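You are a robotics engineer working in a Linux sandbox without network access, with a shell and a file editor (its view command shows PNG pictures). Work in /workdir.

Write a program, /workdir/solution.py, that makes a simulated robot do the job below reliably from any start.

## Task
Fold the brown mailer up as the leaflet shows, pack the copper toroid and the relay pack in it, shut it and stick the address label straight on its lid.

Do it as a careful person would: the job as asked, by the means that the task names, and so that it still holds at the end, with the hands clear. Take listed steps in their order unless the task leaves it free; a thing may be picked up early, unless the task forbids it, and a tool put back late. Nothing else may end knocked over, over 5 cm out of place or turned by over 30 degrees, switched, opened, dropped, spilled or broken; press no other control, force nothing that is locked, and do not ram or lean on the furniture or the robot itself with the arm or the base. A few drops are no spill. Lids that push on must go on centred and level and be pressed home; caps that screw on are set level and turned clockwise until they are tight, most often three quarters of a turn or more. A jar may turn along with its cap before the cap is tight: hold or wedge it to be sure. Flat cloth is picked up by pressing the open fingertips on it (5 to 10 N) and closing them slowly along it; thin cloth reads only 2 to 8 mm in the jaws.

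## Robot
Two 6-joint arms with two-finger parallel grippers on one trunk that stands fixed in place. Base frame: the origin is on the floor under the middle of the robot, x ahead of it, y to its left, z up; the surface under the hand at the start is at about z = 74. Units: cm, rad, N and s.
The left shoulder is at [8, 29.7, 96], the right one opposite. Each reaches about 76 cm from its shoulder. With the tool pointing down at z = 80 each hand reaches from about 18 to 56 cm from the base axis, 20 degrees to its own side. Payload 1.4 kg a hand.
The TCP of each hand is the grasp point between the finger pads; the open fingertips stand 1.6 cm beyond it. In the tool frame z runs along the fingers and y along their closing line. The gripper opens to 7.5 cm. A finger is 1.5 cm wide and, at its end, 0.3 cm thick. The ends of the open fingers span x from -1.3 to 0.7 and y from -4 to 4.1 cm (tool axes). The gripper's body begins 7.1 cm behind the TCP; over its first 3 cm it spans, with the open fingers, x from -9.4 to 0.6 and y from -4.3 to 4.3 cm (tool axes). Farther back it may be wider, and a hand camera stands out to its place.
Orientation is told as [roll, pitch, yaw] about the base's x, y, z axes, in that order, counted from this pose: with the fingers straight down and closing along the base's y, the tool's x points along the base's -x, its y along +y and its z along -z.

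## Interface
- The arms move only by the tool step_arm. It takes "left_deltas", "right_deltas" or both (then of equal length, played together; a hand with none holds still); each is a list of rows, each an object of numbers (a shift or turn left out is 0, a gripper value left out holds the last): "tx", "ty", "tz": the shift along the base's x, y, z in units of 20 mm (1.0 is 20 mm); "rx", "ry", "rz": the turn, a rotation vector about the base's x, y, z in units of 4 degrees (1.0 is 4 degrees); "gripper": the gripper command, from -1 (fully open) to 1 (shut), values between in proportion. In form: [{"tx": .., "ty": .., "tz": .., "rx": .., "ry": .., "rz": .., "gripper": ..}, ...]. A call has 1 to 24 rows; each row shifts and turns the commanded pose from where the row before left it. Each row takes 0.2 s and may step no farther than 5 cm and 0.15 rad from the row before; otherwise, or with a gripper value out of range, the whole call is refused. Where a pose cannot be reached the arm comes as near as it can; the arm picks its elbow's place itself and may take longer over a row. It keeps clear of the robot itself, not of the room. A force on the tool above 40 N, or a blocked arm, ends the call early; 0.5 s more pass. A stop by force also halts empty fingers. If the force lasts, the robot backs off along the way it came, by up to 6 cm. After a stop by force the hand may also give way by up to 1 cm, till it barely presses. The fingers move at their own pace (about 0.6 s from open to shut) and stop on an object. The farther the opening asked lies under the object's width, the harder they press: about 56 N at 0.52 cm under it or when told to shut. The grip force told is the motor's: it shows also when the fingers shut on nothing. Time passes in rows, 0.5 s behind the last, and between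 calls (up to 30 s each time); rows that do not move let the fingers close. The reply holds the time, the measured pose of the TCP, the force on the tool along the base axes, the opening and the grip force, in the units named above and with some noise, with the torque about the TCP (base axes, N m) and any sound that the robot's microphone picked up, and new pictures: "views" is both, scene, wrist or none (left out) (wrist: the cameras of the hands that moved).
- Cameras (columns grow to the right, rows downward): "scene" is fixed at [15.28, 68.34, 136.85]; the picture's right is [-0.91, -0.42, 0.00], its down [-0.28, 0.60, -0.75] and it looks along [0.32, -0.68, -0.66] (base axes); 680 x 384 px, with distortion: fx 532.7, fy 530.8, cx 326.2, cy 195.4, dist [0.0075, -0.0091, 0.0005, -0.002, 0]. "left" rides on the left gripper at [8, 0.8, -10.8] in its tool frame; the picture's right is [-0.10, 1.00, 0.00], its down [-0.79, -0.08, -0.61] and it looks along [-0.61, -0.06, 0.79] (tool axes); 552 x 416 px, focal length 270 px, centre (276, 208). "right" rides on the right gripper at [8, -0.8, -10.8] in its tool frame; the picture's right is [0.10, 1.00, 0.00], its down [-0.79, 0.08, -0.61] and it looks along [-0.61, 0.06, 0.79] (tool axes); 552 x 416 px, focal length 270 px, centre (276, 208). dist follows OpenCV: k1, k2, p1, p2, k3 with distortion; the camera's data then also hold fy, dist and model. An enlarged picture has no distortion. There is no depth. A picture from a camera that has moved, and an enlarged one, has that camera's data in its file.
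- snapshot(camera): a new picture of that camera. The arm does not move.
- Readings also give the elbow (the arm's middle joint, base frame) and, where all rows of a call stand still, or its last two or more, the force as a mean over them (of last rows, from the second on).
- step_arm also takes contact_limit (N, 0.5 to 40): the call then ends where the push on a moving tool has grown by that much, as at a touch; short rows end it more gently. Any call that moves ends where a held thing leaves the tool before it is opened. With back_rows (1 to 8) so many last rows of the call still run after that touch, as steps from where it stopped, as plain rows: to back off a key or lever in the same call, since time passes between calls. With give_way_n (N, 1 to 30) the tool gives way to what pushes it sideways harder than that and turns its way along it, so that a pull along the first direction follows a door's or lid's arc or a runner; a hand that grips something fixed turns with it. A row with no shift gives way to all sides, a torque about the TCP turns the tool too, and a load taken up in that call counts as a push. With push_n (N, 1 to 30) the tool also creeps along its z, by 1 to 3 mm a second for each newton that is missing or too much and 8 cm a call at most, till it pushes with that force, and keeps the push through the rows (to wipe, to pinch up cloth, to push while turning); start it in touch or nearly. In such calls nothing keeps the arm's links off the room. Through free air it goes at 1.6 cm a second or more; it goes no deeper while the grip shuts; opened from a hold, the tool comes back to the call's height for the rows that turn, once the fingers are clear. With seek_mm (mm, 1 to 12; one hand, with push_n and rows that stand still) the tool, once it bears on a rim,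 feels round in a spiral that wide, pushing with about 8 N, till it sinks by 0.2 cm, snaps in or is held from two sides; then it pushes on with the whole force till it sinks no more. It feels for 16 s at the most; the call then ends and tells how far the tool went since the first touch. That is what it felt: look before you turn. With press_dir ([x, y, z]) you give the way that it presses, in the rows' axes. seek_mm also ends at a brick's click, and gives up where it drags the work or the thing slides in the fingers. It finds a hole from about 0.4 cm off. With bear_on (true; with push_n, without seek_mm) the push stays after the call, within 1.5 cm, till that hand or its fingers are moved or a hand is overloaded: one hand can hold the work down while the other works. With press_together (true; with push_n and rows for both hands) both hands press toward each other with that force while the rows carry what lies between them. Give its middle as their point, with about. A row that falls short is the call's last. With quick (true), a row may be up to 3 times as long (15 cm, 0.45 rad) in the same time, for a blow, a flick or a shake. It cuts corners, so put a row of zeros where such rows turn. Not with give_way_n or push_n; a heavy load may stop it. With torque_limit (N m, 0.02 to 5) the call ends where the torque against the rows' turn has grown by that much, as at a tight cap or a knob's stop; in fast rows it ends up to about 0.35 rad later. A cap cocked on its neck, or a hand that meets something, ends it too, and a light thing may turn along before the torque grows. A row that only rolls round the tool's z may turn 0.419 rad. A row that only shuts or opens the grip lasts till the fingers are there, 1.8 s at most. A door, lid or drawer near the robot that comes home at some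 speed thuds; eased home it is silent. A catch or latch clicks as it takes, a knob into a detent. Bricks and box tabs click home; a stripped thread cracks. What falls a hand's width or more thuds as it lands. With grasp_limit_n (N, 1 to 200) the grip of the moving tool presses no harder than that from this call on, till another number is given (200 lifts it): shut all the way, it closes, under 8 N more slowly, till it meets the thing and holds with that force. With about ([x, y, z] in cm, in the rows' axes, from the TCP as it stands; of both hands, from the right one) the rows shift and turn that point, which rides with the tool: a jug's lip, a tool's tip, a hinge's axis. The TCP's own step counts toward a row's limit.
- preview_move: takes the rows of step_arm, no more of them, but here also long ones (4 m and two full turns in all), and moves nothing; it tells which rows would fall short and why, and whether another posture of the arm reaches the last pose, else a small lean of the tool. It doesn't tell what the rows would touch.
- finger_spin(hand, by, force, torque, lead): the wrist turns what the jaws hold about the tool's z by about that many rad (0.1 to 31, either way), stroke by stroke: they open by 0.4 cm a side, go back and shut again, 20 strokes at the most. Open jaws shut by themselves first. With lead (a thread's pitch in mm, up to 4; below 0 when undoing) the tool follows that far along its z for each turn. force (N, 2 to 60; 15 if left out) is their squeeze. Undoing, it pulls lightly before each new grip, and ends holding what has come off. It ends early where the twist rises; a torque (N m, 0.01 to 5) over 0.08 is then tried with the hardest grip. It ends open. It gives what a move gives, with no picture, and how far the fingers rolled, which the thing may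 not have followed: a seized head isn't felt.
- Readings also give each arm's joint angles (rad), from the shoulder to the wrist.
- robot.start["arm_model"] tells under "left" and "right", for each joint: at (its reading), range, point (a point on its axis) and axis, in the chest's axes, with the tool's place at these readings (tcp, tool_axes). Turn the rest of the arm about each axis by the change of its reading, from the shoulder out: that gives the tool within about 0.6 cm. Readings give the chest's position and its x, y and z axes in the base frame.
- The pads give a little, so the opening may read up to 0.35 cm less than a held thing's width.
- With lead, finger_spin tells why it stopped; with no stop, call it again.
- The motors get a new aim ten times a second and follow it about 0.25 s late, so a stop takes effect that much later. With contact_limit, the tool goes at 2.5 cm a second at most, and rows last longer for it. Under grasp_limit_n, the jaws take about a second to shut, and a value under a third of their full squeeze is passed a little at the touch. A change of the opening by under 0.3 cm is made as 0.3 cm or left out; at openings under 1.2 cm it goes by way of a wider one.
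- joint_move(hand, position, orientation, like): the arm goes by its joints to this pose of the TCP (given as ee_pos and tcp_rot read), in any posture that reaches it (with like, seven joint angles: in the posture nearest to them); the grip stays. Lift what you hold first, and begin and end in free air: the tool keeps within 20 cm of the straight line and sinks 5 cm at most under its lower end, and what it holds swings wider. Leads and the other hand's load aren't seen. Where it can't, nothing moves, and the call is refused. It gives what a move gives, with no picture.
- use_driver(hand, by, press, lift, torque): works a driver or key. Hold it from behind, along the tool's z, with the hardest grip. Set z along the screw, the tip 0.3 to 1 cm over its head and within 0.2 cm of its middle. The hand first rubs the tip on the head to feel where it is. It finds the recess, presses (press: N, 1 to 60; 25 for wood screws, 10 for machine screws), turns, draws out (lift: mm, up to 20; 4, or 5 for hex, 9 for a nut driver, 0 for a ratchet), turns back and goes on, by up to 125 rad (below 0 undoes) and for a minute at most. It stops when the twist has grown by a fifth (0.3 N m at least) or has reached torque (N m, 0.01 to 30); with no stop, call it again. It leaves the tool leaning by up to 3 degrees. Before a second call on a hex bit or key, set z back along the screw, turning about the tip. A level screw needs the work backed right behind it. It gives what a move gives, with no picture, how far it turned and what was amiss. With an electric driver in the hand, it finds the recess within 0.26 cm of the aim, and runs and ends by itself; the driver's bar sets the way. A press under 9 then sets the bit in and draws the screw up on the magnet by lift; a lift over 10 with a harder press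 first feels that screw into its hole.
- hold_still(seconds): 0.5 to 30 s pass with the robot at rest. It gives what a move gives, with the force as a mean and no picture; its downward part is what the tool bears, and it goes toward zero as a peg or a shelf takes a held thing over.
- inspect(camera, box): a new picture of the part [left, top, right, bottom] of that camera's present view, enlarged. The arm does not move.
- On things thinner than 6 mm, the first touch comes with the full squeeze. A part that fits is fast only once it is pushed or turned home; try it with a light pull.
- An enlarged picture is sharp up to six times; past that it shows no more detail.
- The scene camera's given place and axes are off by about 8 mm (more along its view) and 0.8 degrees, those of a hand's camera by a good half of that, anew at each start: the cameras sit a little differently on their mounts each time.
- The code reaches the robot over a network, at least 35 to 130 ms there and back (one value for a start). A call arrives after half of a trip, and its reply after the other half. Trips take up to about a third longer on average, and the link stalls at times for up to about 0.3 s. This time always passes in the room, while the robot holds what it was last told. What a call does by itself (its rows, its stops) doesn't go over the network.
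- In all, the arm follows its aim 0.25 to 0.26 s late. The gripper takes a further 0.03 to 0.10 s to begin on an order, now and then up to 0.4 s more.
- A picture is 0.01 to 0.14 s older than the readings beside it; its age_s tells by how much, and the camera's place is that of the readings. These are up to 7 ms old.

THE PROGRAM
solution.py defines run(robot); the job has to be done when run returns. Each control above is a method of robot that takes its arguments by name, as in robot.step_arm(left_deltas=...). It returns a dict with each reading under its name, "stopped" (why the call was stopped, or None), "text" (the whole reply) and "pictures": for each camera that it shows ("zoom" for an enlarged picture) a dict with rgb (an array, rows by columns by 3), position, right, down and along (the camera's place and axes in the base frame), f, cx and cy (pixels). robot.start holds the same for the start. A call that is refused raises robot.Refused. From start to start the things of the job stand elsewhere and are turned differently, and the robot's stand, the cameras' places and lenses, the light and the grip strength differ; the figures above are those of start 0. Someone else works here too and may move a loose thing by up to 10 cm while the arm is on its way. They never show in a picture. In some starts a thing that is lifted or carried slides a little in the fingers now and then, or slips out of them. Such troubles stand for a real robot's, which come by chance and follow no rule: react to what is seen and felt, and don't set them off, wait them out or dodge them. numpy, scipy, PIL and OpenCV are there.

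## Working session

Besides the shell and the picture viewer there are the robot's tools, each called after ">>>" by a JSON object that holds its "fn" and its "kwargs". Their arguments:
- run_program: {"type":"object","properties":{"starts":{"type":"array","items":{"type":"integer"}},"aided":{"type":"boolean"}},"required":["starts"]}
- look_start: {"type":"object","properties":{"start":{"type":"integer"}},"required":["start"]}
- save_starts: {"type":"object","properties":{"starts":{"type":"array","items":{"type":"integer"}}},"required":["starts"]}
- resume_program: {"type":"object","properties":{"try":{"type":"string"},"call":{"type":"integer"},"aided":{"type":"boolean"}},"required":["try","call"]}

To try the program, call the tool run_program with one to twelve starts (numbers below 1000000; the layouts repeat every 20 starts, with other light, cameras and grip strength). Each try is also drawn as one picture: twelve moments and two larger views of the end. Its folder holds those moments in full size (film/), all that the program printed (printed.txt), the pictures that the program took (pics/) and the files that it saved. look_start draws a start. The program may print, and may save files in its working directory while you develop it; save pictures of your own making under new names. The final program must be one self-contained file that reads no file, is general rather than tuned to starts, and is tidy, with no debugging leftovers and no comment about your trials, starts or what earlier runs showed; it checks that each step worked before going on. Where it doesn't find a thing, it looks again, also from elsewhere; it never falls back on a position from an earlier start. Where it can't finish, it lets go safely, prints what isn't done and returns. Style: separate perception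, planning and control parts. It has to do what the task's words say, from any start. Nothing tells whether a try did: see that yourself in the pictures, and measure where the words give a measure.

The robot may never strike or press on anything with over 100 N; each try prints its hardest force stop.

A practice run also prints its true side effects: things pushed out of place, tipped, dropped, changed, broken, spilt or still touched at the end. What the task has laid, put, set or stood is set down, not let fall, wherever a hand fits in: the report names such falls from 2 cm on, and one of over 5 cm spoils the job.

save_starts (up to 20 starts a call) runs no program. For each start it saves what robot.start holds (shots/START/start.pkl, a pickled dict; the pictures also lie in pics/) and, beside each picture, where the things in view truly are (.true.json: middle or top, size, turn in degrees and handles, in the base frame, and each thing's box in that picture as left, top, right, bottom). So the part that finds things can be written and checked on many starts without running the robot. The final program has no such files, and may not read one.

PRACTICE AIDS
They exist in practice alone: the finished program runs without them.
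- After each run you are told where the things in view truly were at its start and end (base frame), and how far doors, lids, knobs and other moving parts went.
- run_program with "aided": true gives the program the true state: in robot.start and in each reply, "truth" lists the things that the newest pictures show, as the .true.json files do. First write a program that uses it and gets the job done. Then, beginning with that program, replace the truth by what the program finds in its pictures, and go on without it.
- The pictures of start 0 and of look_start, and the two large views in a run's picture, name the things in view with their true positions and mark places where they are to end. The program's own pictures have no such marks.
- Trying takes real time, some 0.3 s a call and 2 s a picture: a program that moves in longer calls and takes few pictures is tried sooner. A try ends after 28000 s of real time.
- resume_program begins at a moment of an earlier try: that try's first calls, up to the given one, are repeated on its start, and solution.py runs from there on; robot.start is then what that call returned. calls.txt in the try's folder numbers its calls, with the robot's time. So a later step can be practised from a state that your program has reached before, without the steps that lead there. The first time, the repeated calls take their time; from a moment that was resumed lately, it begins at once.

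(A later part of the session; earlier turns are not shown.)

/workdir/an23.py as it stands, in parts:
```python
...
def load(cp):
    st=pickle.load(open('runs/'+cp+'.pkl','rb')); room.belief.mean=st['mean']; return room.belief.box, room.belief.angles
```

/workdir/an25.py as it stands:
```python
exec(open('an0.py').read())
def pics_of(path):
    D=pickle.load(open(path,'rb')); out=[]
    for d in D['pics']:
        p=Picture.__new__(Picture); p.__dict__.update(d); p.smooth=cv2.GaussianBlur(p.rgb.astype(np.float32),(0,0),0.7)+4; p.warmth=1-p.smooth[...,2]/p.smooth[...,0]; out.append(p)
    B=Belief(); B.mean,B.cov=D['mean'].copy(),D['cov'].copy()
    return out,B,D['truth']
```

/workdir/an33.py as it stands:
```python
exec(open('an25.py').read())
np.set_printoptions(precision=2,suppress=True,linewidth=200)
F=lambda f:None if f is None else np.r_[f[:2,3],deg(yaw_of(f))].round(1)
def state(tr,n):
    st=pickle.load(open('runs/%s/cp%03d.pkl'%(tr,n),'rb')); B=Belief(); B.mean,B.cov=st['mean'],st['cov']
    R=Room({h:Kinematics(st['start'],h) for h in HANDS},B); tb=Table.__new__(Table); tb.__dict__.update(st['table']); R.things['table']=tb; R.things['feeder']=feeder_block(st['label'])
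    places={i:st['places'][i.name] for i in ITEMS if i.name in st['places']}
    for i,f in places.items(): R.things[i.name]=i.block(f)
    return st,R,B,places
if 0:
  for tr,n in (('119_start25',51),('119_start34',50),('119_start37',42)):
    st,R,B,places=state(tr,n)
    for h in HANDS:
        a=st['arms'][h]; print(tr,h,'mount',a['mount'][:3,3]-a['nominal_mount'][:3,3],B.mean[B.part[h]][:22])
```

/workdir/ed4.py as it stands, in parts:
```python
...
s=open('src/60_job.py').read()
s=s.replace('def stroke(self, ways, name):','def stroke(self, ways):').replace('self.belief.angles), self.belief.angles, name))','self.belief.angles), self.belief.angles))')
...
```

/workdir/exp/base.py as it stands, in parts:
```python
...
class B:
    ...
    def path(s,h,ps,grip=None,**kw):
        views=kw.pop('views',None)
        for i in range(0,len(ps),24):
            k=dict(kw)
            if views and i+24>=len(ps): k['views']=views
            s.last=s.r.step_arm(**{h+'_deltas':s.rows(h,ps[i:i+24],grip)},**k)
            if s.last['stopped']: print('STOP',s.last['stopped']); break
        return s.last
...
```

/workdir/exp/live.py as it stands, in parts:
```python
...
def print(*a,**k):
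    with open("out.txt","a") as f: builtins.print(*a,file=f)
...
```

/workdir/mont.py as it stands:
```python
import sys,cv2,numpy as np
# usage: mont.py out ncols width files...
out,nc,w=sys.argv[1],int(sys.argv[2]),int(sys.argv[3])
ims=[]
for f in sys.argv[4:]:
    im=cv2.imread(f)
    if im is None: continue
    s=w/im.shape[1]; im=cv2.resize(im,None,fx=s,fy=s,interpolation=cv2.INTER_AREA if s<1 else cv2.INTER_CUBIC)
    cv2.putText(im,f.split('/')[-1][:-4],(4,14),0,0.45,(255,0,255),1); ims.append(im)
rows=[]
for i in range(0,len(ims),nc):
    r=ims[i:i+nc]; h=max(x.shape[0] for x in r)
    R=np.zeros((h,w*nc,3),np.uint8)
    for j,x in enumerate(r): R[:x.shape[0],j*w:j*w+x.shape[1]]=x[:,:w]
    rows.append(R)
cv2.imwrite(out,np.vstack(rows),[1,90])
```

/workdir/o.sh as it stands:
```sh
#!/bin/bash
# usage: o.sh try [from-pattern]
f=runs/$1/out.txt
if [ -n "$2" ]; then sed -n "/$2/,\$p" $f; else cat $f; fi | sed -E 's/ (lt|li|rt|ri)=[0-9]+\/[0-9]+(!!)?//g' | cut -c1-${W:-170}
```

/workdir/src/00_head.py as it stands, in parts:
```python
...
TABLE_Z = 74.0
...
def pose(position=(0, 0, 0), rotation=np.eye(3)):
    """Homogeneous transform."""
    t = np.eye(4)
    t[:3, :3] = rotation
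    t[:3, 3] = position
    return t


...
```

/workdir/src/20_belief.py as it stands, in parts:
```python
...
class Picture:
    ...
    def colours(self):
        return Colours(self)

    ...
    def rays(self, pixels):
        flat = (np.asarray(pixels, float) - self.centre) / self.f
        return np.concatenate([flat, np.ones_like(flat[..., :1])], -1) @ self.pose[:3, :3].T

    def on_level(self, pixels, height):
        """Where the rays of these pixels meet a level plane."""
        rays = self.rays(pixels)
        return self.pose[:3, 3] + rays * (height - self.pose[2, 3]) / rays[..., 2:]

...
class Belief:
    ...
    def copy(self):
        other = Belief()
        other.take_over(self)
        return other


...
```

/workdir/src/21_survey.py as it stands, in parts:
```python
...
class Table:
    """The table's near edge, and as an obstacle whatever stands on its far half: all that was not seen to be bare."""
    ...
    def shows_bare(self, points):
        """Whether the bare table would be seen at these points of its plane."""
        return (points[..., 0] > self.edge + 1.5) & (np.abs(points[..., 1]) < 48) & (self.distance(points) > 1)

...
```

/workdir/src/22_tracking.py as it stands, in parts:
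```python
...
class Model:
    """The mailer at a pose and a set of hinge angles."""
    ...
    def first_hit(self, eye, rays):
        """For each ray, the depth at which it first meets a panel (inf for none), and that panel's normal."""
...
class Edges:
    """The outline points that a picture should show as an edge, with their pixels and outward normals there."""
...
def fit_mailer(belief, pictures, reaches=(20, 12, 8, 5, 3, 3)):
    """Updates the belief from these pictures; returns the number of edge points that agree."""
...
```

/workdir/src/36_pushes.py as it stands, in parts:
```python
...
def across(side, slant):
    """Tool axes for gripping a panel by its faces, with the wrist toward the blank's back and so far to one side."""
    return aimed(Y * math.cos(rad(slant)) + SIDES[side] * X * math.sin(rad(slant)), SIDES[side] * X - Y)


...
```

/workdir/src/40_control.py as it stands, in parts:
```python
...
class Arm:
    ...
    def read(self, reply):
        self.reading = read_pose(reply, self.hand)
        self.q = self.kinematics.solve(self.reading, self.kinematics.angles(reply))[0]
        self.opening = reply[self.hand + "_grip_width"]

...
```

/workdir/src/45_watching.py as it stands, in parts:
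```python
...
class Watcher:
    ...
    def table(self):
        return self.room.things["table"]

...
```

```bash
cd /workdir && cat > an51.py <<'EOF'
exec(open('an33.py').read())
import glob,re
def table_of(d):
    st=pickle.load(open(sorted(glob.glob(d+'/cp*.pkl'))[0],'rb')); tb=Table.__new__(Table); tb.__dict__.update(st['table']); return tb
def parts(p,model,table):
    e=Edges(p,model); c=p.colours; sides=e.scale[:,None]*[-0.6,1.2]
    if not len(e.chosen): return np.zeros(3),e,None
    pale,brown=e.across(c.pale,sides)>.5,e.across(c.brown,sides)>.5
    outside=np.isinf(model.first_hit(p.pose[:3,3],p.rays(e.pixels+e.normals*sides[:,1:]))[0]); inside=np.isfinite(model.first_hit(p.pose[:3,3],p.rays(e.pixels+e.normals*sides[:,:1]))[0])
    ground=p.on_level(e.pixels+e.normals*sides[:,1:],TABLE_Z)
    t=inside&outside&e.skyline&table.shows_bare(ground)&(p.rays(e.pixels)[:,2]<0)&(pale|brown).all(1)
    return np.array([(t&pale[:,0]).sum(),(t&brown[:,1]).sum(),t.sum()]),e,(t,pale,brown,sides)
if __name__=='__main__':
  for f in sys.argv[1:]:
    P,B,T=pics_of(f); tb=table_of(os.path.dirname(f)); n=fit_mailer(B,P); M=Model(B.box,B.angles)
    for p in P:
        r,e,x=parts(p,M,tb); print(f,p.source,n,r)
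        im=p.rgb[...,::-1].copy(); t,pale,brown,sides=x
        for k in np.flatnonzero(t):
            for j in (0,1):
                q=e.pixels[k]+e.normals[k]*sides[k,j]; bad=pale[k,0] if j==0 else brown[k,1]
                cv2.circle(im,tuple(map(int,q)),1,(0,0,255) if bad else (0,255,0),-1)
        cv2.imwrite('v/c_%s.jpg'%os.path.basename(os.path.dirname(f)),im)
EOF
python3 an51.py runs/133_start114/k404_look.pkl $(ls runs/133_start97/k53[0-9]_look.pkl | tail -1) $(ls runs/133_start99/k63[0-9]_look.pkl | tail -1); python3 mont.py v/a.jpg 3 552 v/c_133*.jpg
```

```text
ls: cannot access 'runs/133_start99/k63[0-9]_look.pkl': No such file or directory
Traceback (most recent call last):
  File "/workdir/an51.py", line 15, in <module>
    P,B,T=pics_of(f); tb=table_of(os.path.dirname(f)); n=fit_mailer(B,P); M=Model(B.box,B.angles)
                                  ^^
NameError: name 'os' is not defined. Did you forget to import 'os'?
[ WARN:0@0.011] global loadsave.cpp:275 findDecoder imread_('v/c_133*.jpg'): can't open/read file: check file path/integrity
Traceback (most recent call last):
  File "/workdir/mont.py", line 16, in <module>
    cv2.imwrite(out,np.vstack(rows),[1,90])
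                    ~~~~~~~~~^^^^^^
ValueError: need at least one array to concatenate
```

View /workdir/v/a.jpg

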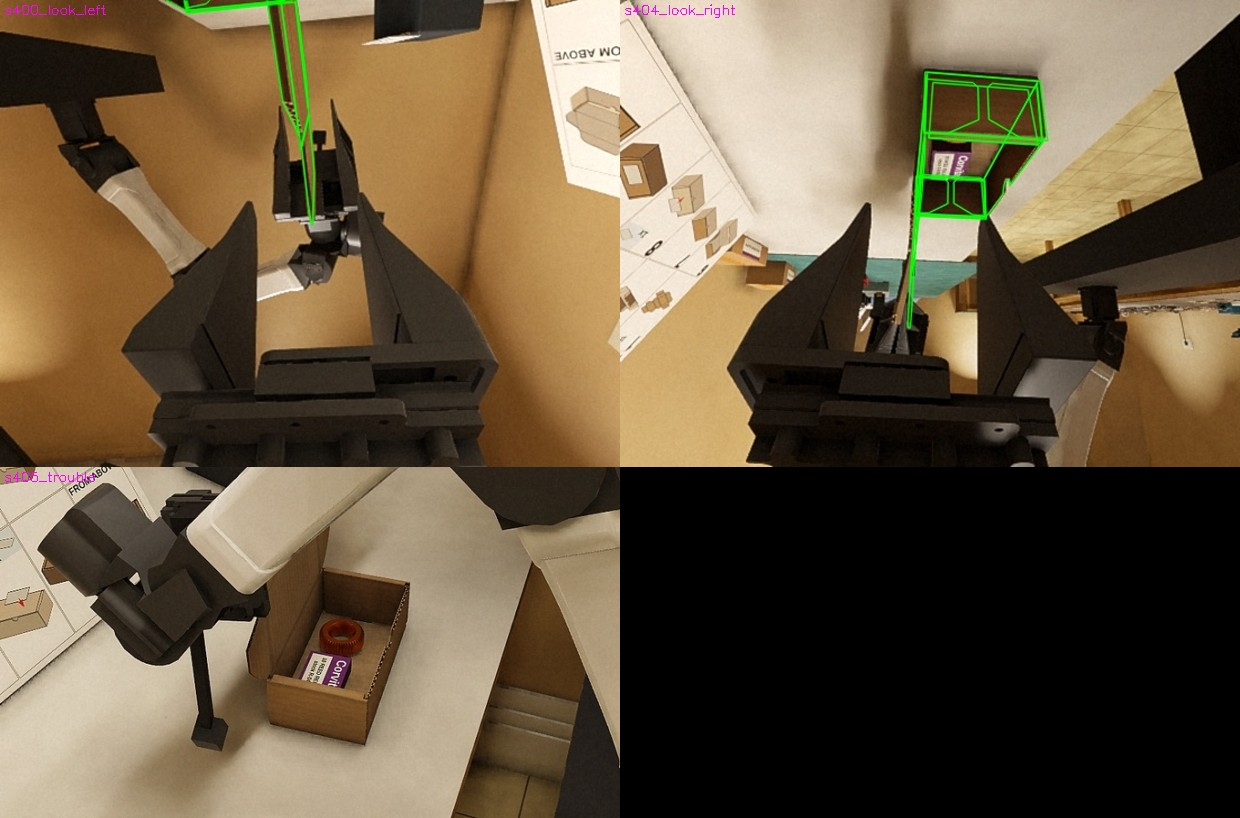

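```bash
cd /workdir && sed -i 's/^import glob,re/import glob,re,os/' an51.py; grep -B1 "not where" runs/133_start97/out.txt runs/133_start99/out.txt runs/133_start91/out.txt | grep look | cut -c1-120; python3 an51.py runs/133_start114/k404_look.pkl $(ls runs/133_start97/k53[0-9]_look.pkl | tail -1) $(ls runs/133_start99/k62[0-9]_look.pkl | tail -1) && python3 mont.py v/a.jpg 3 552 v/c_133*.jpg
```

```text
runs/133_start97/out.txt-  look[530] box [ 37.6   3.  -93.4] err [-0.4 -0.1 -0.4] TILT 1 tuck=-6/1!! lt=83/88!! li=96/89
runs/133_start97/out.txt-  look[548] box [ 37.4   3.2 -93.7] err [ 0.  -0.2  0.3] TILT 1 tuck=-5/0!! lt=83/88!! li=96/90
runs/133_start97/out.txt-  look[564] box [ 36.8   3.6 -94.5] err [-0.2  0.1 -0.5] TILT 1 tuck=-6/0!! lt=83/88!! li=96/90
runs/133_start97/out.txt-  look[581] box [ 36.3   3.7 -94.6] err [-0.2 -0.2  0.4] TILT 1 tuck=-6/0!! lt=83/88!! li=96/90
runs/133_start97/out.txt-  look[598] box [ 35.9   4.1 -95.3] err [-0.2  0.  -0.3] TILT 1 tuck=-6/0!! lt=83/88!! li=96/90
runs/133_start99/out.txt-  look[611] box [ 37.4   0.2 -91.6] err [-1.6  0.2 -0.6] tuck=-7/0!! lt=76/88!! li=102/90!! rt=
runs/133_start99/out.txt-  look[629] box [ 37.5  -0.  -91.1] err [-1.6  0.2 -1.1] tuck=-7/-1!! lt=76/88!! li=102/90!! rt
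runs/133_start99/out.txt-  look[646] box [ 37.5  -0.2 -90.6] err [-1.5  0.1 -0.6] lid=-4/-1 tuck=-8/-1!! lt=76/88!! li=1
runs/133_start99/out.txt-  look[664] box [ 37.4  -0.3 -89.9] err [-1.7  0.2 -0.9] tuck=-7/-1!! lt=76/88!! li=102/90!! rt
runs/133_start99/out.txt-  look[682] box [ 37.5  -0.5 -89.4] err [-1.6  0.2 -0.4] tuck=-7/-1!! lt=76/88!! li=102/90!! rt
runs/133_start91/out.txt-  look[399] box [ 37.8  -2.5 -95.3] err [ 4.6 -4.9 13.7] TILT 26 lo=0/2 lt=0/-2
runs/133_start114/k404_look.pkl right 224 [  3  92 191]
runs/133_start97/k530_look.pkl right 261 [  0  84 192]
runs/133_start99/k629_look.pkl right 208 [  5  80 175]
```

View /workdir/v/a.jpg

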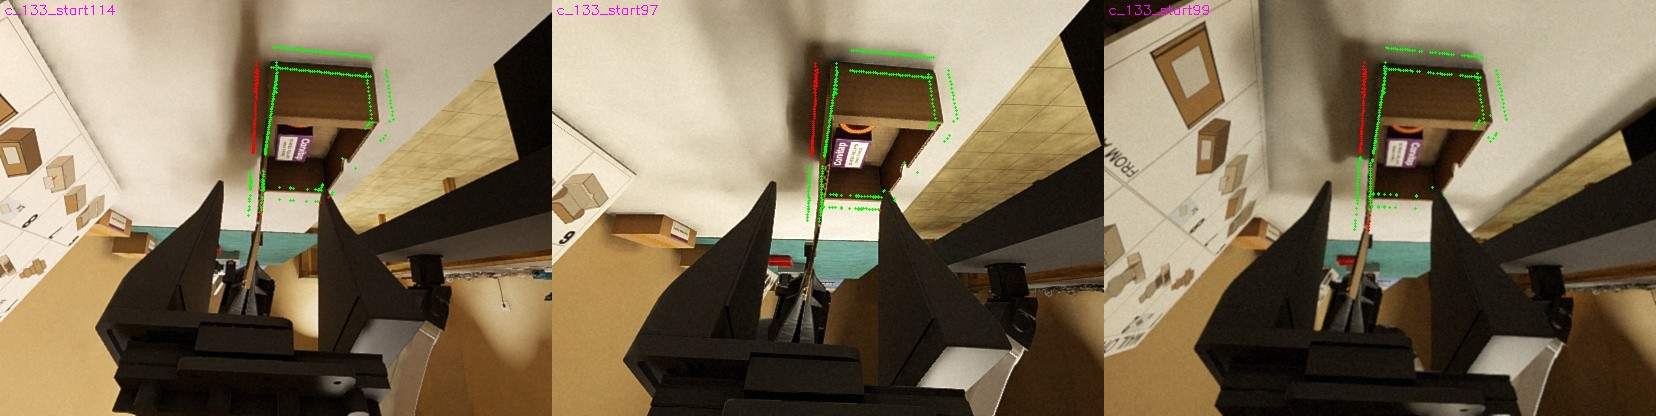

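```bash
cd /workdir && cat > an52.py <<'EOF'
src=open('an51.py').read().split("if __name__")[0]; exec(src)
for f in sys.argv[1:]:
    P,B,T=pics_of(f); tb=table_of(os.path.dirname(f)); n=fit_mailer(B,P); M=Model(B.box,B.angles)
    for p in P:
        r,e,x=parts(p,M,tb); t,pale,brown,sides=x; w=e.across(p.warmth,sides); l=e.across(p.colours.light,sides); k=t&brown[:,1]
        print(f,r,'warm in',np.percentile(w[k,0],[10,50,90]),'out',np.percentile(w[k,1],[10,50,90]),'light',np.percentile(l[k,0],[10,50,90]),np.percentile(l[k,1],[10,50,90]))
        print('  card warm',np.percentile(w[t&brown[:,0],0],[5,50,95]),'table',np.percentile(w[t&pale[:,1],1],[5,50,95]))
EOF
python3 an52.py runs/133_start114/k404_look.pkl runs/133_start97/k530_look.pkl runs/133_start99/k629_look.pkl runs/133_start91/k399_look.pkl; W=220 ./o.sh 133_start91 "call 385" | head -14;  W=220 ./o.sh 133_start83 "TASK front" | head -30
```

```text
runs/133_start114/k404_look.pkl [  3  92 191] warm in [0.54 0.62 0.72] out [0.46 0.58 0.59] light [0.21 0.28 0.36] [0.25 0.27 0.44]
  card warm [0.52 0.69 0.72] table [0.15 0.24 0.27]
runs/133_start97/k530_look.pkl [  0  84 192] warm in [0.62 0.68 0.72] out [0.51 0.59 0.62] light [0.19 0.23 0.29] [0.16 0.17 0.26]
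  card warm [0.53 0.67 0.72] table [0.11 0.17 0.27]
runs/133_start99/k629_look.pkl [  5  80 175] warm in [0.57 0.64 0.7 ] out [0.49 0.51 0.54] light [0.2  0.26 0.36] [0.25 0.26 0.29]
  card warm [0.53 0.66 0.71] table [0.15 0.26 0.31]
runs/133_start91/k399_look.pkl [  0 205 206] warm in [0.53 0.54 0.55] out [0.52 0.54 0.55] light [0.58 0.63 0.65] [0.51 0.64 0.66]
  card warm [0.52 0.54 0.55] table [0.25 0.25 0.25]
TASK back call 385 t 630 real 712 cpu 77
  move [ 37.4   5.9 -92.9] -> [ 37.5  -3.  -96. ]
  look[387] box [ 37.4   5.9 -92.9] err [-1.4 -0.7 -0.9] 
  obs[395] box [ 37.8  -2.5 -95.3] err [-1.6 -0.7 -1.3] front=80/82 ro=0/3 ri=0/-5!!
  look[399] box [ 37.8  -2.5 -95.3] err [ 4.6 -4.9 13.7] TILT 26 lo=0/2 lt=0/-2
back: the mailer is not where it was
     trouble: front=80 back=59 ['fold_back', 'push', 'take_hold', '<lambda>', '_', 'look']
  obs[411] box [  31.4    2.8 -111.3] err [-1.5 -0.6 -1.3] front=80/81 ri=0/-5!!
TASK back call 411 t 695 real 787 cpu 108
  move [  31.4    2.8 -111.3] -> [ 34.5   3.  -92. ]
  look[415] box [  31.4    2.8 -111.3] err [-1.5 -0.6 -1.3] 
  obs[425] box [ 34.7   2.9 -91.9] err [-1.6 -0.7 -0.9] front=80/81 ro=0/2
  look[429] box [ 34.8   2.9 -91.8] err [-1.5 -0.7 -0.8] 
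  look[432] box [ 35.    2.8 -91.3] err [-1.3 -0.8 -0.3] 
TASK front call 65 t 89 real 105 cpu 12
  look[67] box [ 33.7  -6.4 -91.5] err [0.5 0.8 1.5] 
     catch[71] l tip [-3.5 -7.2  0.4] w 6.08 f [-2.4, 2.2, 17.4] attempt 0 press 15.8 squeeze 10.2 
     rolled[73] l tip [-3.5 -6.6  1. ] w 4.64 f [-3.6, 3.1, 15.3]  
  obs[80] box [ 33.9  -6.4 -91.6] err [0.5 0.8 1.4] front=0/84!!
TASK back call 80 t 119 real 134 cpu 14
  move [ 33.9  -6.4 -91.6] -> [ 37.5   0.  -92. ]
  look[82] box [ 33.9  -6.4 -91.6] err [0.5 0.8 1.4] front=0/85!!
  obs[92] box [ 34.8  -4.8 -89.5] err [1.4 2.3 3.5] 
  move [ 34.8  -4.8 -89.5] -> [ 37.5   0.  -92. ]
  look[94] box [ 34.8  -4.8 -89.5] err [1.4 2.3 3.5] front=0/93!! lfe=0/3
back: the mailer is not where it was
     trouble:  ['fold_back', 'stroke', 'prepare', '<lambda>', '_', 'move', 'carry', 'take_hold', '<lambda>', '_', 'look']
  obs[102] box [ 34.4  -5.3 -90.9] err [1.  1.8 2.1] lfe=0/3
TASK back call 102 t 148 real 172 cpu 21
  move [ 34.4  -5.3 -90.9] -> [ 37.5   0.  -92. ]
  look[104] box [ 34.4  -5.3 -90.9] err [1.  1.8 2.1] front=0/93!! lfe=0/3
back: the mailer is not where it was
     trouble:  ['fold_back', 'stroke', 'prepare', '<lambda>', '_', 'move', 'carry', 'take_hold', '<lambda>', '_', 'look']
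  obs[112] box [ 34.4  -5.3 -90.9] err [1.  1.8 2.1] lfe=0/3
TASK back call 112 t 162 real 195 cpu 26
  move [ 34.4  -5.3 -90.9] -> [ 37.5   0.  -92. ]
  look[114] box [ 34.4  -5.3 -90.9] err [1.  1.8 2.1] front=0/92!! lfe=0/3
back: the mailer is not where it was
     trouble:  ['fold_back', 'stroke', 'prepare', '<lambda>', '_', 'move', 'carry', 'take_hold', '<lambda>', '_', 'look']
  obs[122] box [ 34.4  -5.3 -90.9] err [1.  1.8 2.1] lfe=0/3
TASK back call 122 t 176 real 215 cpu 31
  move [ 34.4  -5.3 -90.9] -> [ 37.5   0.  -92. ]
  look[124] box [ 34.4  -5.3 -90.9] err [1.  1.8 2.1] front=0/92!! lfe=0/3
back: the mailer is not where it was
```

```bash
cd /workdir && python3 mont.py v/a.jpg 3 552 runs/133_start83/s080_obs*.jpg runs/133_start91/s395_obs_[lr]*.jpg runs/133_start91/s400_trouble.jpg; sed -n '/^39[5-9] /p;/^40[0-2] /p' runs/133_start91/log.txt | cut -c1-200
```

```text
396 670.0 l22r22 [37.22, 10.41, 77.23] w0.00 f[1.1, 0.8, 2.7] | [50.81, -6.73, 82.71] w0.00 f[-0.9, 0.4, 0.2]
397 671.1 l2 [36.92, 10.49, 77.19] w0.00 f[1.0, 0.6, 2.9] | [50.8, -6.72, 82.7] w0.00 f[-1.5, -1.4, 0.9]
398 672.1 l2 [36.84, 10.51, 77.31] w0.00 f[4.8, 0.4, -4.0] | [50.8, -6.71, 82.69] w0.00 f[-0.4, -0.4, 1.3]
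401 674.6 l7 [36.65, 13.98, 81.63] w2.50 f[-1.5, -1.8, -3.8] | [50.78, -6.69, 82.68] w0.00 f[-1.1, -0.8, 1.8]
402 675.7 l2 [36.68, 13.98, 81.65] w2.50 f[-1.5, -1.6, -3.9] | [50.78, -6.69, 82.68] w0.00 f[-1.3, -1.5, 1.5]
```

View /workdir/v/a.jpg

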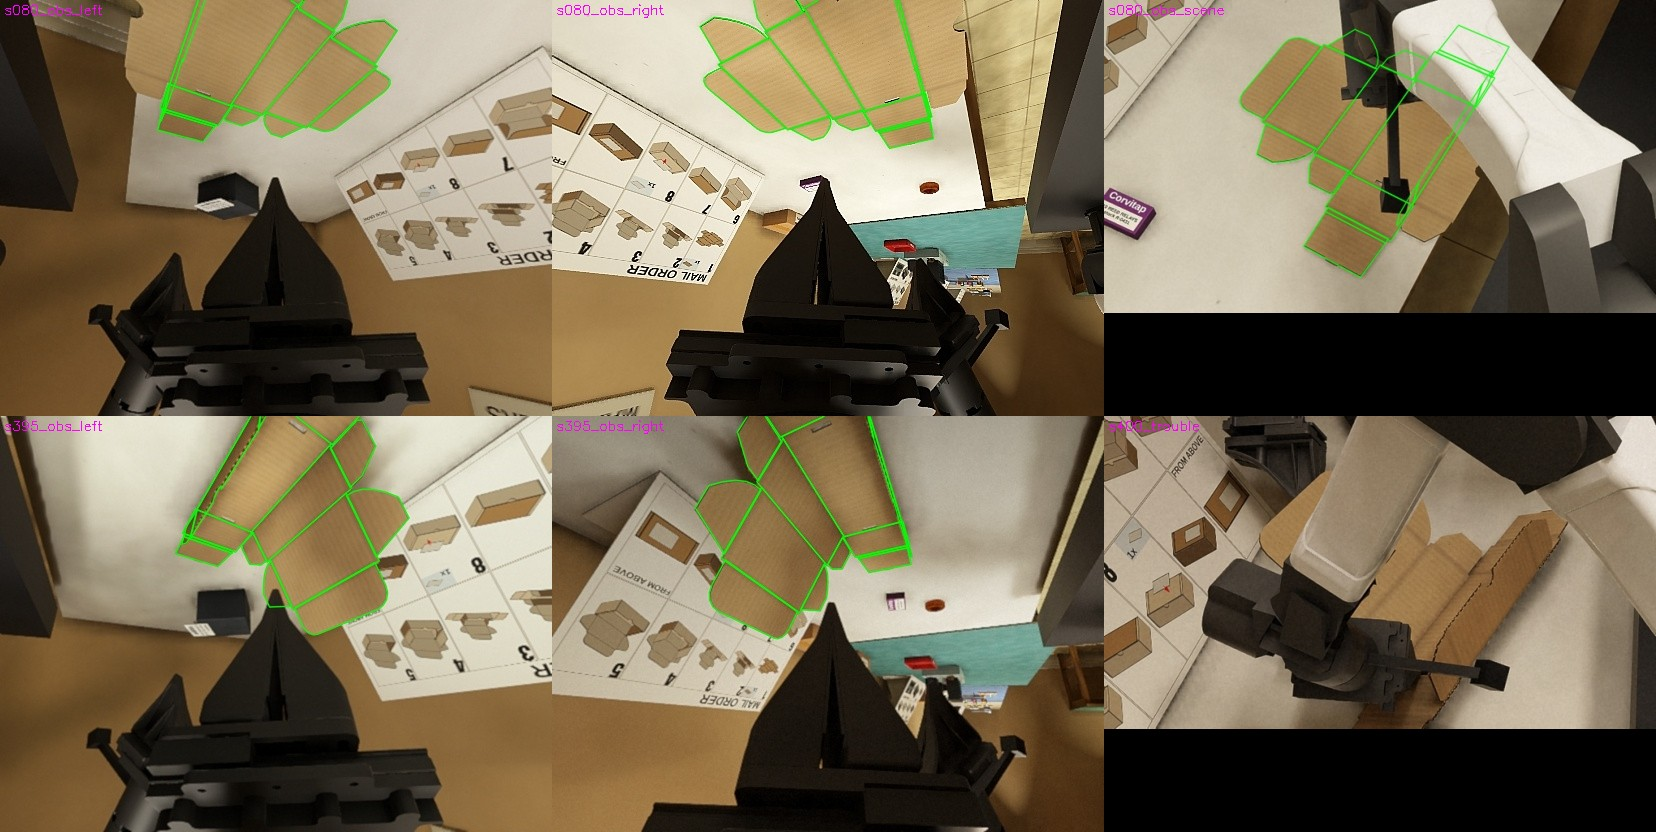

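```bash
cd /workdir && for s in 80 87 81 99 91 95 97 114 85 86 84; do echo "== $s"; grep -B1 -h "catch\[" runs/133_start$s/out.txt | grep -v "^--" | sed -E 's/ (lt|li|rt|ri|lo|ro)=[0-9-]+\/[0-9-]+(!!)?//g' | paste - - | sed -E 's/ +/ /g; s/look//; s/attempt/a/; s/squeeze/sq/' | cut -c1-190; done
```

```text
== 80
 [113] box [ 31.6 11.7 -125.4] err [-0.6 0.1 -0.4] 	 catch[121] l tip [-6.6 -7.3 0.8] w 6.20 f [-1.1, 1.4, 17.2] a 0 press 14.4 sq 11.6 
 [132] box [ 31.7 11.6 -126.2] err [-0.7 0.1 -0.2] 	 catch[138] l tip [-6.6 -7.2 0.9] w 5.64 f [-0.4, 1.7, 18.1] a 0 press 16.6 sq 10.1 
 [203] box [ 28.6 19.6 -95.6] err [-0.7 0.3 -0.6] 	 catch[211] l tip [-9.9 5.7 0.4] w 4.77 f [1.9, -0.5, 17.3] a 0 press 13.9 sq 0.1 
 [224] box [ 28.9 19.6 -95.5] err [-0.7 0.3 -0.5] 	 catch[231] l tip [-9.8 6.9 0.5] w 4.62 f [3.6, 0.3, 11.1] a 1 press 10.3 sq 0.0 
 [244] box [ 28.7 19.6 -95. ] err [-0.7 0.3 -1. ] 	 catch[251] l tip [-10.1 5.7 0.4] w 4.53 f [0.8, -0.5, 20.2] a 2 press 16.9 sq 0.0 
 [264] box [ 28.9 19.5 -94.8] err [-0.7 0.2 -0.8] 	 catch[272] l tip [-9.9 6.5 0.6] w 5.77 f [2.5, 0.4, 9.4] a 3 press 9.9 sq 0.0 
 [285] box [ 28.8 19.5 -94.7] err [-0.7 0.2 -0.7] 	 catch[292] l tip [-10. 5.8 0.4] w 4.66 f [3.1, -1.1, 18.3] a 4 press 14.7 sq 0.1 
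 [305] box [ 29. 19.5 -94.5] err [-0.7 0.3 -0.5] 	 catch[311] l tip [-9.9 6.7 0.5] w 4.40 f [1.9, -0.6, 13.1] a 5 press 11.6 sq 0.1 
 [324] box [ 28.8 19.4 -93.9] err [-0.7 0.2 -0.9] 	 catch[328] l tip [-10.1 5.5 0.4] w 4.54 f [1.0, 0.1, 16.3] a 6 press 13.4 sq 0.1 
 [341] box [ 29.1 19.4 -93.6] err [-0.7 0.2 -0.6] 	 catch[347] l tip [-10. 6.4 0.5] w 5.34 f [0.8, 1.7, 9.0] a 7 press 10.8 sq 0.0 
== 87
 [124] box [ 37.2 7.1 -54.5] err [0.6 0.8 1.5] 	 catch[130] l tip [-3.3 -7.1 0.6] w 6.21 f [-3.9, 0.9, 18.9] a 0 press 15.6 sq 12.1 
 [141] box [ 37.6 7.5 -54.4] err [0.7 0.9 1.6] 	 catch[147] l tip [-3.3 -7.2 0.5] w 6.10 f [-3.3, 1.3, 17.5] a 0 press 16.4 sq 11.2 
 [158] box [ 37.9 7.7 -54.6] err [0.6 0.8 1.4] 	 catch[164] l tip [-3.3 -7.3 0.7] w 5.20 f [-4.9, 2.4, 17.2] a 0 press 15.0 sq 16.9 
 [203] box [ 37.3 11.9 -92.4] err [0.5 0.9 1.6] 	 catch[211] r tip [9.8 6.1 0.5] w 4.91 f [2.8, 3.2, 17.3] a 0 press 14.5 sq 0.3 
 [224] box [ 37.7 11.9 -92.3] err [0.4 0.9 1.7] 	 catch[232] r tip [9.8 7.5 0.6] w 4.86 f [4.7, 2.3, 15.8] a 1 press 12.9 sq 14.9 
 [245] box [ 36.7 12.1 -95. ] err [0.4 0.8 1. ] 	 catch[252] r tip [9.8 5.7 0.5] w 4.91 f [-1.4, 2.1, 19.0] a 2 press 15.1 sq 1.1 
 [265] box [ 36.8 12.1 -94.9] err [0.4 0.8 1.1] 	 catch[271] r tip [9.5 6.9 0.7] w 4.61 f [5.8, 5.7, 10.8] a 3 press 8.9 sq 0.0 
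 [284] box [ 36.7 12.2 -94.8] err [0.5 0.8 1.2] 	 catch[290] r tip [9.9 5.8 0.6] w 5.56 f [2.3, 3.4, 16.1] a 4 press 12.9 sq 0.5 
 [303] box [ 36.9 12.2 -94.8] err [0.5 0.8 1.2] 	 catch[309] r tip [9.8 7.1 0.6] w 4.73 f [3.6, 2.7, 13.3] a 5 press 13.0 sq 0.1 
 [322] box [ 36.6 12.3 -94.2] err [0.4 0.9 0.8] 	 catch[330] r tip [9.9 6. 0.6] w 5.29 f [0.4, 1.4, 19.2] a 6 press 15.6 sq 0.3 
 [343] box [ 37. 12.3 -94. ] err [0.5 0.9 1. ] 	 catch[351] r tip [9.6 6.4 0.6] w 4.74 f [4.3, 4.5, 11.3] a 7 press 10.6 sq 0.3 
 [364] box [ 37. 12.3 -93.7] err [0.5 0.9 1.3] 	 catch[370] r tip [9.8 5.8 0.6] w 4.90 f [-0.7, 1.2, 18.3] a 8 press 14.5 sq 1.6 
== 81
 [108] box [ 39.8 -0.1 -132.7] err [-0.1 0.4 0.3] 	 catch[116] r tip [ 3.3 -7.2 0.5] w 4.74 f [-1.9, -2.1, 14.0] a 0 press 15.0 sq 0.1 
 [127] box [ 40.1 -0.3 -132.5] err [ 0. 0.4 -0.5] 	 catch[135] r tip [ 3.4 -7.2 0.5] w 5.15 f [1.5, 3.5, 11.4] a 1 press 13.2 sq 0.1 
 [146] box [ 40. -0.3 -132.4] err [-0.1 0.4 -0.4] 	 catch[150] r tip [ 3.7 -7.1 0.6] w 5.89 f [-1.0, 0.5, 14.1] a 2 press 15.2 sq 6.4 
 [161] box [ 40.4 -0.5 -132. ] err [-0.1 0.4 0. ] 	 catch[167] r tip [ 3.2 -7. 0.6] w 5.80 f [-1.0, -0.1, 16.5] a 2 press 15.6 sq 0.0 
 [178] box [ 40.3 -0.4 -132. ] err [0. 0.4 0. ] 	 catch[186] r tip [ 3.2 -7.6 0.6] w 4.71 f [-6.4, -4.0, 8.3] a 3 press 10.1 sq 0.1 
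 [197] box [ 40.9 -1. -131.5] err [-0.1 0.4 -0.5] 	 catch[202] r tip [ 3.4 -7.2 0.6] w 5.70 f [-4.4, -3.7, 15.8] a 4 press 14.6 sq 0.0 
 [213] box [ 41.1 -1.1 -131.3] err [-0.1 0.3 -0.3] 	 catch[221] r tip [ 3.5 -7.3 0.5] w 4.74 f [-2.2, -1.2, 11.3] a 5 press 12.7 sq 0.1 
 [232] box [ 41.4 -1.3 -131.3] err [-0.1 0.4 -0.3] 	 catch[240] r tip [ 3.3 -7. 0.6] w 6.32 f [-1.1, 0.6, 19.1] a 6 press 15.3 sq 15.9 
 [251] box [ 41.2 -1.2 -131.3] err [-0.1 0.3 -0.3] 	 catch[257] r tip [ 3.3 -7.4 0.6] w 5.83 f [-3.0, -1.3, 20.6] a 6 press 15.3 sq 12.4 
== 99
 [107] box [ 33.4 19.6 -77.2] err [-1.4 0. -0.2] 	 catch[111] l tip [-3.3 -7.3 0.6] w 4.88 f [-2.1, 0.9, 15.2] a 0 press 13.1 sq 0.1 
 [122] box [ 33.3 19.6 -77.1] err [-1.4 0. -0.1] 	 catch[130] l tip [-3.3 -7.6 0.6] w 4.65 f [-2.5, 0.7, 11.0] a 1 press 10.0 sq 0.4 
 [141] box [ 33.2 19.7 -77. ] err [-1.4 0. 0. ] 	 catch[149] l tip [-3. -7.1 0.6] w 6.77 f [-3.9, -1.6, 19.6] a 2 press 16.3 sq 17.1 
 [179] box [ 32.8 19.8 -76.9] err [-1.4 0. 0.1] 	 catch[187] l tip [-3.6 -7.9 0.6] w 4.65 f [-2.9, 0.6, 9.5] a 3 press 8.0 sq 0.0 
 [198] box [ 32.8 19.8 -80.8] err [-1.4 0. 0.2] 	 catch[204] l tip [-3.1 -7.5 0.7] w 5.68 f [-2.4, -1.1, 16.6] a 4 press 13.7 sq 4.7 
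 [215] box [ 33.2 20. -81.1] err [-1.4 0. -0.1] 	 catch[222] l tip [-3.1 -7.5 0.7] w 5.21 f [-1.5, -0.1, 19.4] a 4 press 15.3 sq 16.5 
 [261] box [ 32.9 15.1 -91.8] err [-1.4 0.1 0.2] 	 catch[269] r tip [9.6 6.3 0.3] w 6.20 f [3.5, 2.0, 17.1] a 0 press 16.2 sq 11.3 
== 91
 [109] box [ 32.3 2.9 -92.6] err [-1.3 -0.6 -1.6] 	 catch[116] l tip [-3.1 -7.2 0.6] w 6.12 f [-1.4, -1.0, 17.4] a 0 press 14.7 sq 13.6 
 [127] box [ 32.6 2.9 -92.8] err [-1.2 -0.6 -0.8] 	 catch[133] l tip [-3.3 -7.2 0.6] w 6.12 f [-3.9, 0.2, 17.0] a 0 press 15.0 sq 11.7 
 [177] box [ 32.8 -2.2 -91.9] err [-1.4 -0.7 -0.9] 	 catch[184] l tip [-3.1 -7.7 0.5] w 5.26 f [-4.5, 3.0, 17.4] a 1 press 12.8 sq 16.1 
 [195] box [ 32.9 -2.2 -91.9] err [-1.4 -0.7 -0.9] 	 catch[204] l tip [-3.2 -7.6 0.7] w 5.18 f [-3.5, 3.2, 15.1] a 1 press 12.4 sq 15.9 
 [229] box [ 32.9 -2.2 -92.1] err [-1.4 -0.6 -1.1] 	 catch[236] l tip [-9.9 6.8 0.5] w 4.58 f [3.4, -3.4, 13.2] a 1 press 11.7 sq 0.0 
 [249] box [ 32.3 -2.4 -90.7] err [-1.4 -0.6 -0.7]	 catch[257] r tip [9.9 6. 0.3] w 6.92 f [4.7, 2.7, 18.4] a 0 press 17.7 sq 14.5 
 [282] box [ 32.5 -3. -95.5] err [-1.5 -0.5 -1.5] 	 catch[290] l tip [-10. 5.6 0.4] w 4.60 f [0.2, 0.0, 18.3] a 2 press 15.5 sq 0.1 
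 [303] box [ 32.6 -3.1 -95.3] err [-1.5 -0.6 -1.3] 	 catch[311] l tip [-9.9 6.4 0.5] w 4.48 f [2.8, -1.9, 12.1] a 3 press 11.1 sq 0.1 
 [324] box [ 32.3 -3.2 -95. ] err [-1.4 -0.6 -1. ] 	 catch[332] l tip [-9.9 6.3 0.6] w 6.76 f [4.2, -3.6, 17.2] a 4 press 14.4 sq 14.1 
== 95
 [95] box [ 35.4 -9.9 -89.7] err [0.9 1.1 1.3] 	 catch[103] r tip [ 3.2 -6.9 0.7] w 6.81 f [-3.7, 1.2, 19.2] a 0 press 12.1 sq 15.6 
 [114] box [ 35.5 -10. -89.7] err [1. 1.1 1.3] 	 catch[123] r tip [ 3.3 -7.4 0.7] w 5.51 f [-1.2, 0.5, 14.8] a 0 press 12.0 sq 10.8 
 [134] box [ 35.8 -10.1 -89.7] err [0.9 1.1 1.3] 	 catch[143] r tip [ 3.2 -7. 0.8] w 5.85 f [-3.8, -0.9, 20.7] a 0 press 13.3 sq 12.4 
 [168] box [ 36. -10. -89.8] err [0.9 1.1 1.2]	 catch[176] r tip [9.9 6.1 0.7] w 4.97 f [-2.0, 2.1, 15.0] a 0 press 12.6 sq 0.0 
 [189] box [ 36.3 -10. -89.8] err [0.8 1.1 1.2]	 catch[197] r tip [10. 6.6 0.7] w 6.45 f [2.0, -0.7, 16.0] a 1 press 12.6 sq 14.6 
== 97
 [76] box [ 31.6 3.1 -98.5] err [-0.5 0.1 0.5] 	 catch[81] r tip [ 3.4 -7. 0.5] w 4.95 f [-3.0, -2.6, 18.8] a 0 press 13.9 sq 0.0 
 [92] box [ 31.8 3.1 -98.4] err [-0.4 0.1 0.6] 	 catch[100] r tip [ 3.2 -7.4 0.4] w 5.75 f [-4.1, -1.9, 18.5] a 1 press 14.6 sq 15.2 
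 [111] box [ 31.9 3. -98.5] err [-0.5 0.1 0.5] 	 catch[117] r tip [ 3.2 -7.4 0.7] w 5.22 f [-4.2, -3.6, 16.6] a 1 press 12.7 sq 16.3 
 [169] box [ 37.6 6. -92.7] err [-0.6 0.1 0.3]	 catch[176] r tip [10. 6.7 0.4] w 5.12 f [3.0, 3.8, 14.0] a 1 press 11.8 sq 0.1 
 [189] box [ 37.9 6. -92.6] err [-0.6 0.1 0.4]	 catch[197] r tip [10. 6.4 0.4] w 6.60 f [5.4, 3.6, 18.4] a 2 press 16.2 sq 13.3 
== 114
 [65] box [ 38. 2.1 -84.8] err [-0.2 -0.3 0.2] 	 catch[73] l tip [-3.2 -7.4 0.5] w 6.06 f [-3.4, 1.4, 17.5] a 0 press 14.2 sq 10.4 
 [84] box [ 37.9 2.2 -84.7] err [-0.2 -0.3 0.3] 	 catch[91] l tip [-3.1 -7.4 0.6] w 5.28 f [-2.8, 1.2, 18.9] a 0 press 15.8 sq 16.3 
 [116] box [ 38.1 2.3 -85.9] err [-0.3 -0.1 0.1] rfe=-1/1	 catch[120] r tip [10.2 6.2 0.4] w 6.90 f [4.4, 2.8, 19.1] a 0 press 15.9 sq 12.5 
== 85
 [89] box [ 43.4 6.1 -85.2] err [ 0.5 -0.5 -0.2] 	 catch[97] l tip [-6.9 -7.2 0.7] w 6.10 f [-4.2, 1.0, 19.9] a 0 press 15.9 sq 15.0 
 [108] box [ 43.7 6.2 -85.4] err [ 0.5 -0.6 -0.4] 	 catch[113] l tip [-6.8 -7.2 0.6] w 6.21 f [-4.6, 0.4, 18.2] a 0 press 14.7 sq 10.7 
 [124] box [ 43.7 6.3 -85.7] err [ 0.5 -0.5 -0.7] 	 catch[132] l tip [-6.7 -7.1 0.6] w 6.16 f [-4.7, -0.3, 17.9] a 0 press 14.6 sq 11.3 
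 [143] box [ 43.8 6.3 -85.9] err [ 0.5 -0.6 -0.9] 	 catch[150] l tip [-6.6 -7. 0.7] w 6.00 f [-4.6, 1.1, 19.0] a 0 press 15.9 sq 8.6 
 [190] box [ 37.9 0.3 -91.4] err [ 0.3 -0.6 -0.4] 	 catch[194] r tip [10.1 6.3 0.1] w 7.20 f [3.8, 3.2, 17.9] a 0 press 17.0 sq 11.2 
== 86
 [94] box [ 39.7 -18.8 -122.8] err [-0.8 -0.2 -0.8] rbe=0/3	 catch[102] r tip [ 3.1 -7.5 0.5] w 4.64 f [-0.7, -0.7, 18.4] a 0 press 14.7 sq 0.1 
 [128] box [ 38.4 -2.3 -99. ] err [-0.8 0.2 0. ] 	 catch[136] r tip [ 3.4 -7.7 0.4] w 4.64 f [-1.7, -1.9, 15.9] a 1 press 13.2 sq 0.1 
 [147] box [ 38.5 -2.5 -98.6] err [-0.8 0.1 -0.6] 	 catch[155] r tip [ 3.2 -7.2 0.4] w 6.57 f [-2.0, -0.9, 19.7] a 2 press 16.7 sq 16.0 
 [166] box [ 38.3 -2.5 -98.6] err [-0.8 0.1 -0.6] 	 catch[173] r tip [ 3.2 -7.5 0.5] w 5.85 f [-2.8, -0.1, 20.5] a 2 press 15.4 sq 12.6 
 [184] box [ 38.3 -2.5 -98.6] err [-0.8 0.2 -0.6] 	 catch[190] r tip [ 3.2 -7.5 0.7] w 5.21 f [-2.6, -1.7, 18.3] a 2 press 15.3 sq 15.9 
 [215] box [ 38.4 -2.4 -99.1] err [-0.9 0.3 -0.1] 	 catch[223] l tip [-9.9 6.3 0.5] w 6.73 f [3.9, -2.6, 18.7] a 0 press 15.1 sq 13.7 
== 84
 [69] box [ 33.7 -4.7 -85.5] err [0.4 0.3 0.5] 	 catch[74] l tip [-3.3 -7.1 0.5] w 6.60 f [-2.9, 2.3, 19.6] a 0 press 16.7 sq 16.0 
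 [85] box [ 33.6 -4.7 -85.6] err [0.4 0.2 0.4] 	 catch[90] l tip [-3.4 -7.6 0.5] w 5.35 f [-3.7, 2.9, 17.8] a 0 press 14.1 sq 9.2 
 [142] box [ 30.1 -2.9 -91.6] err [0.2 0.2 0.4] rfe=0/2	 catch[150] r tip [10.1 6.2 0.6] w 7.01 f [3.3, 2.7, 18.1] a 0 press 13.9 sq 14.8 
```

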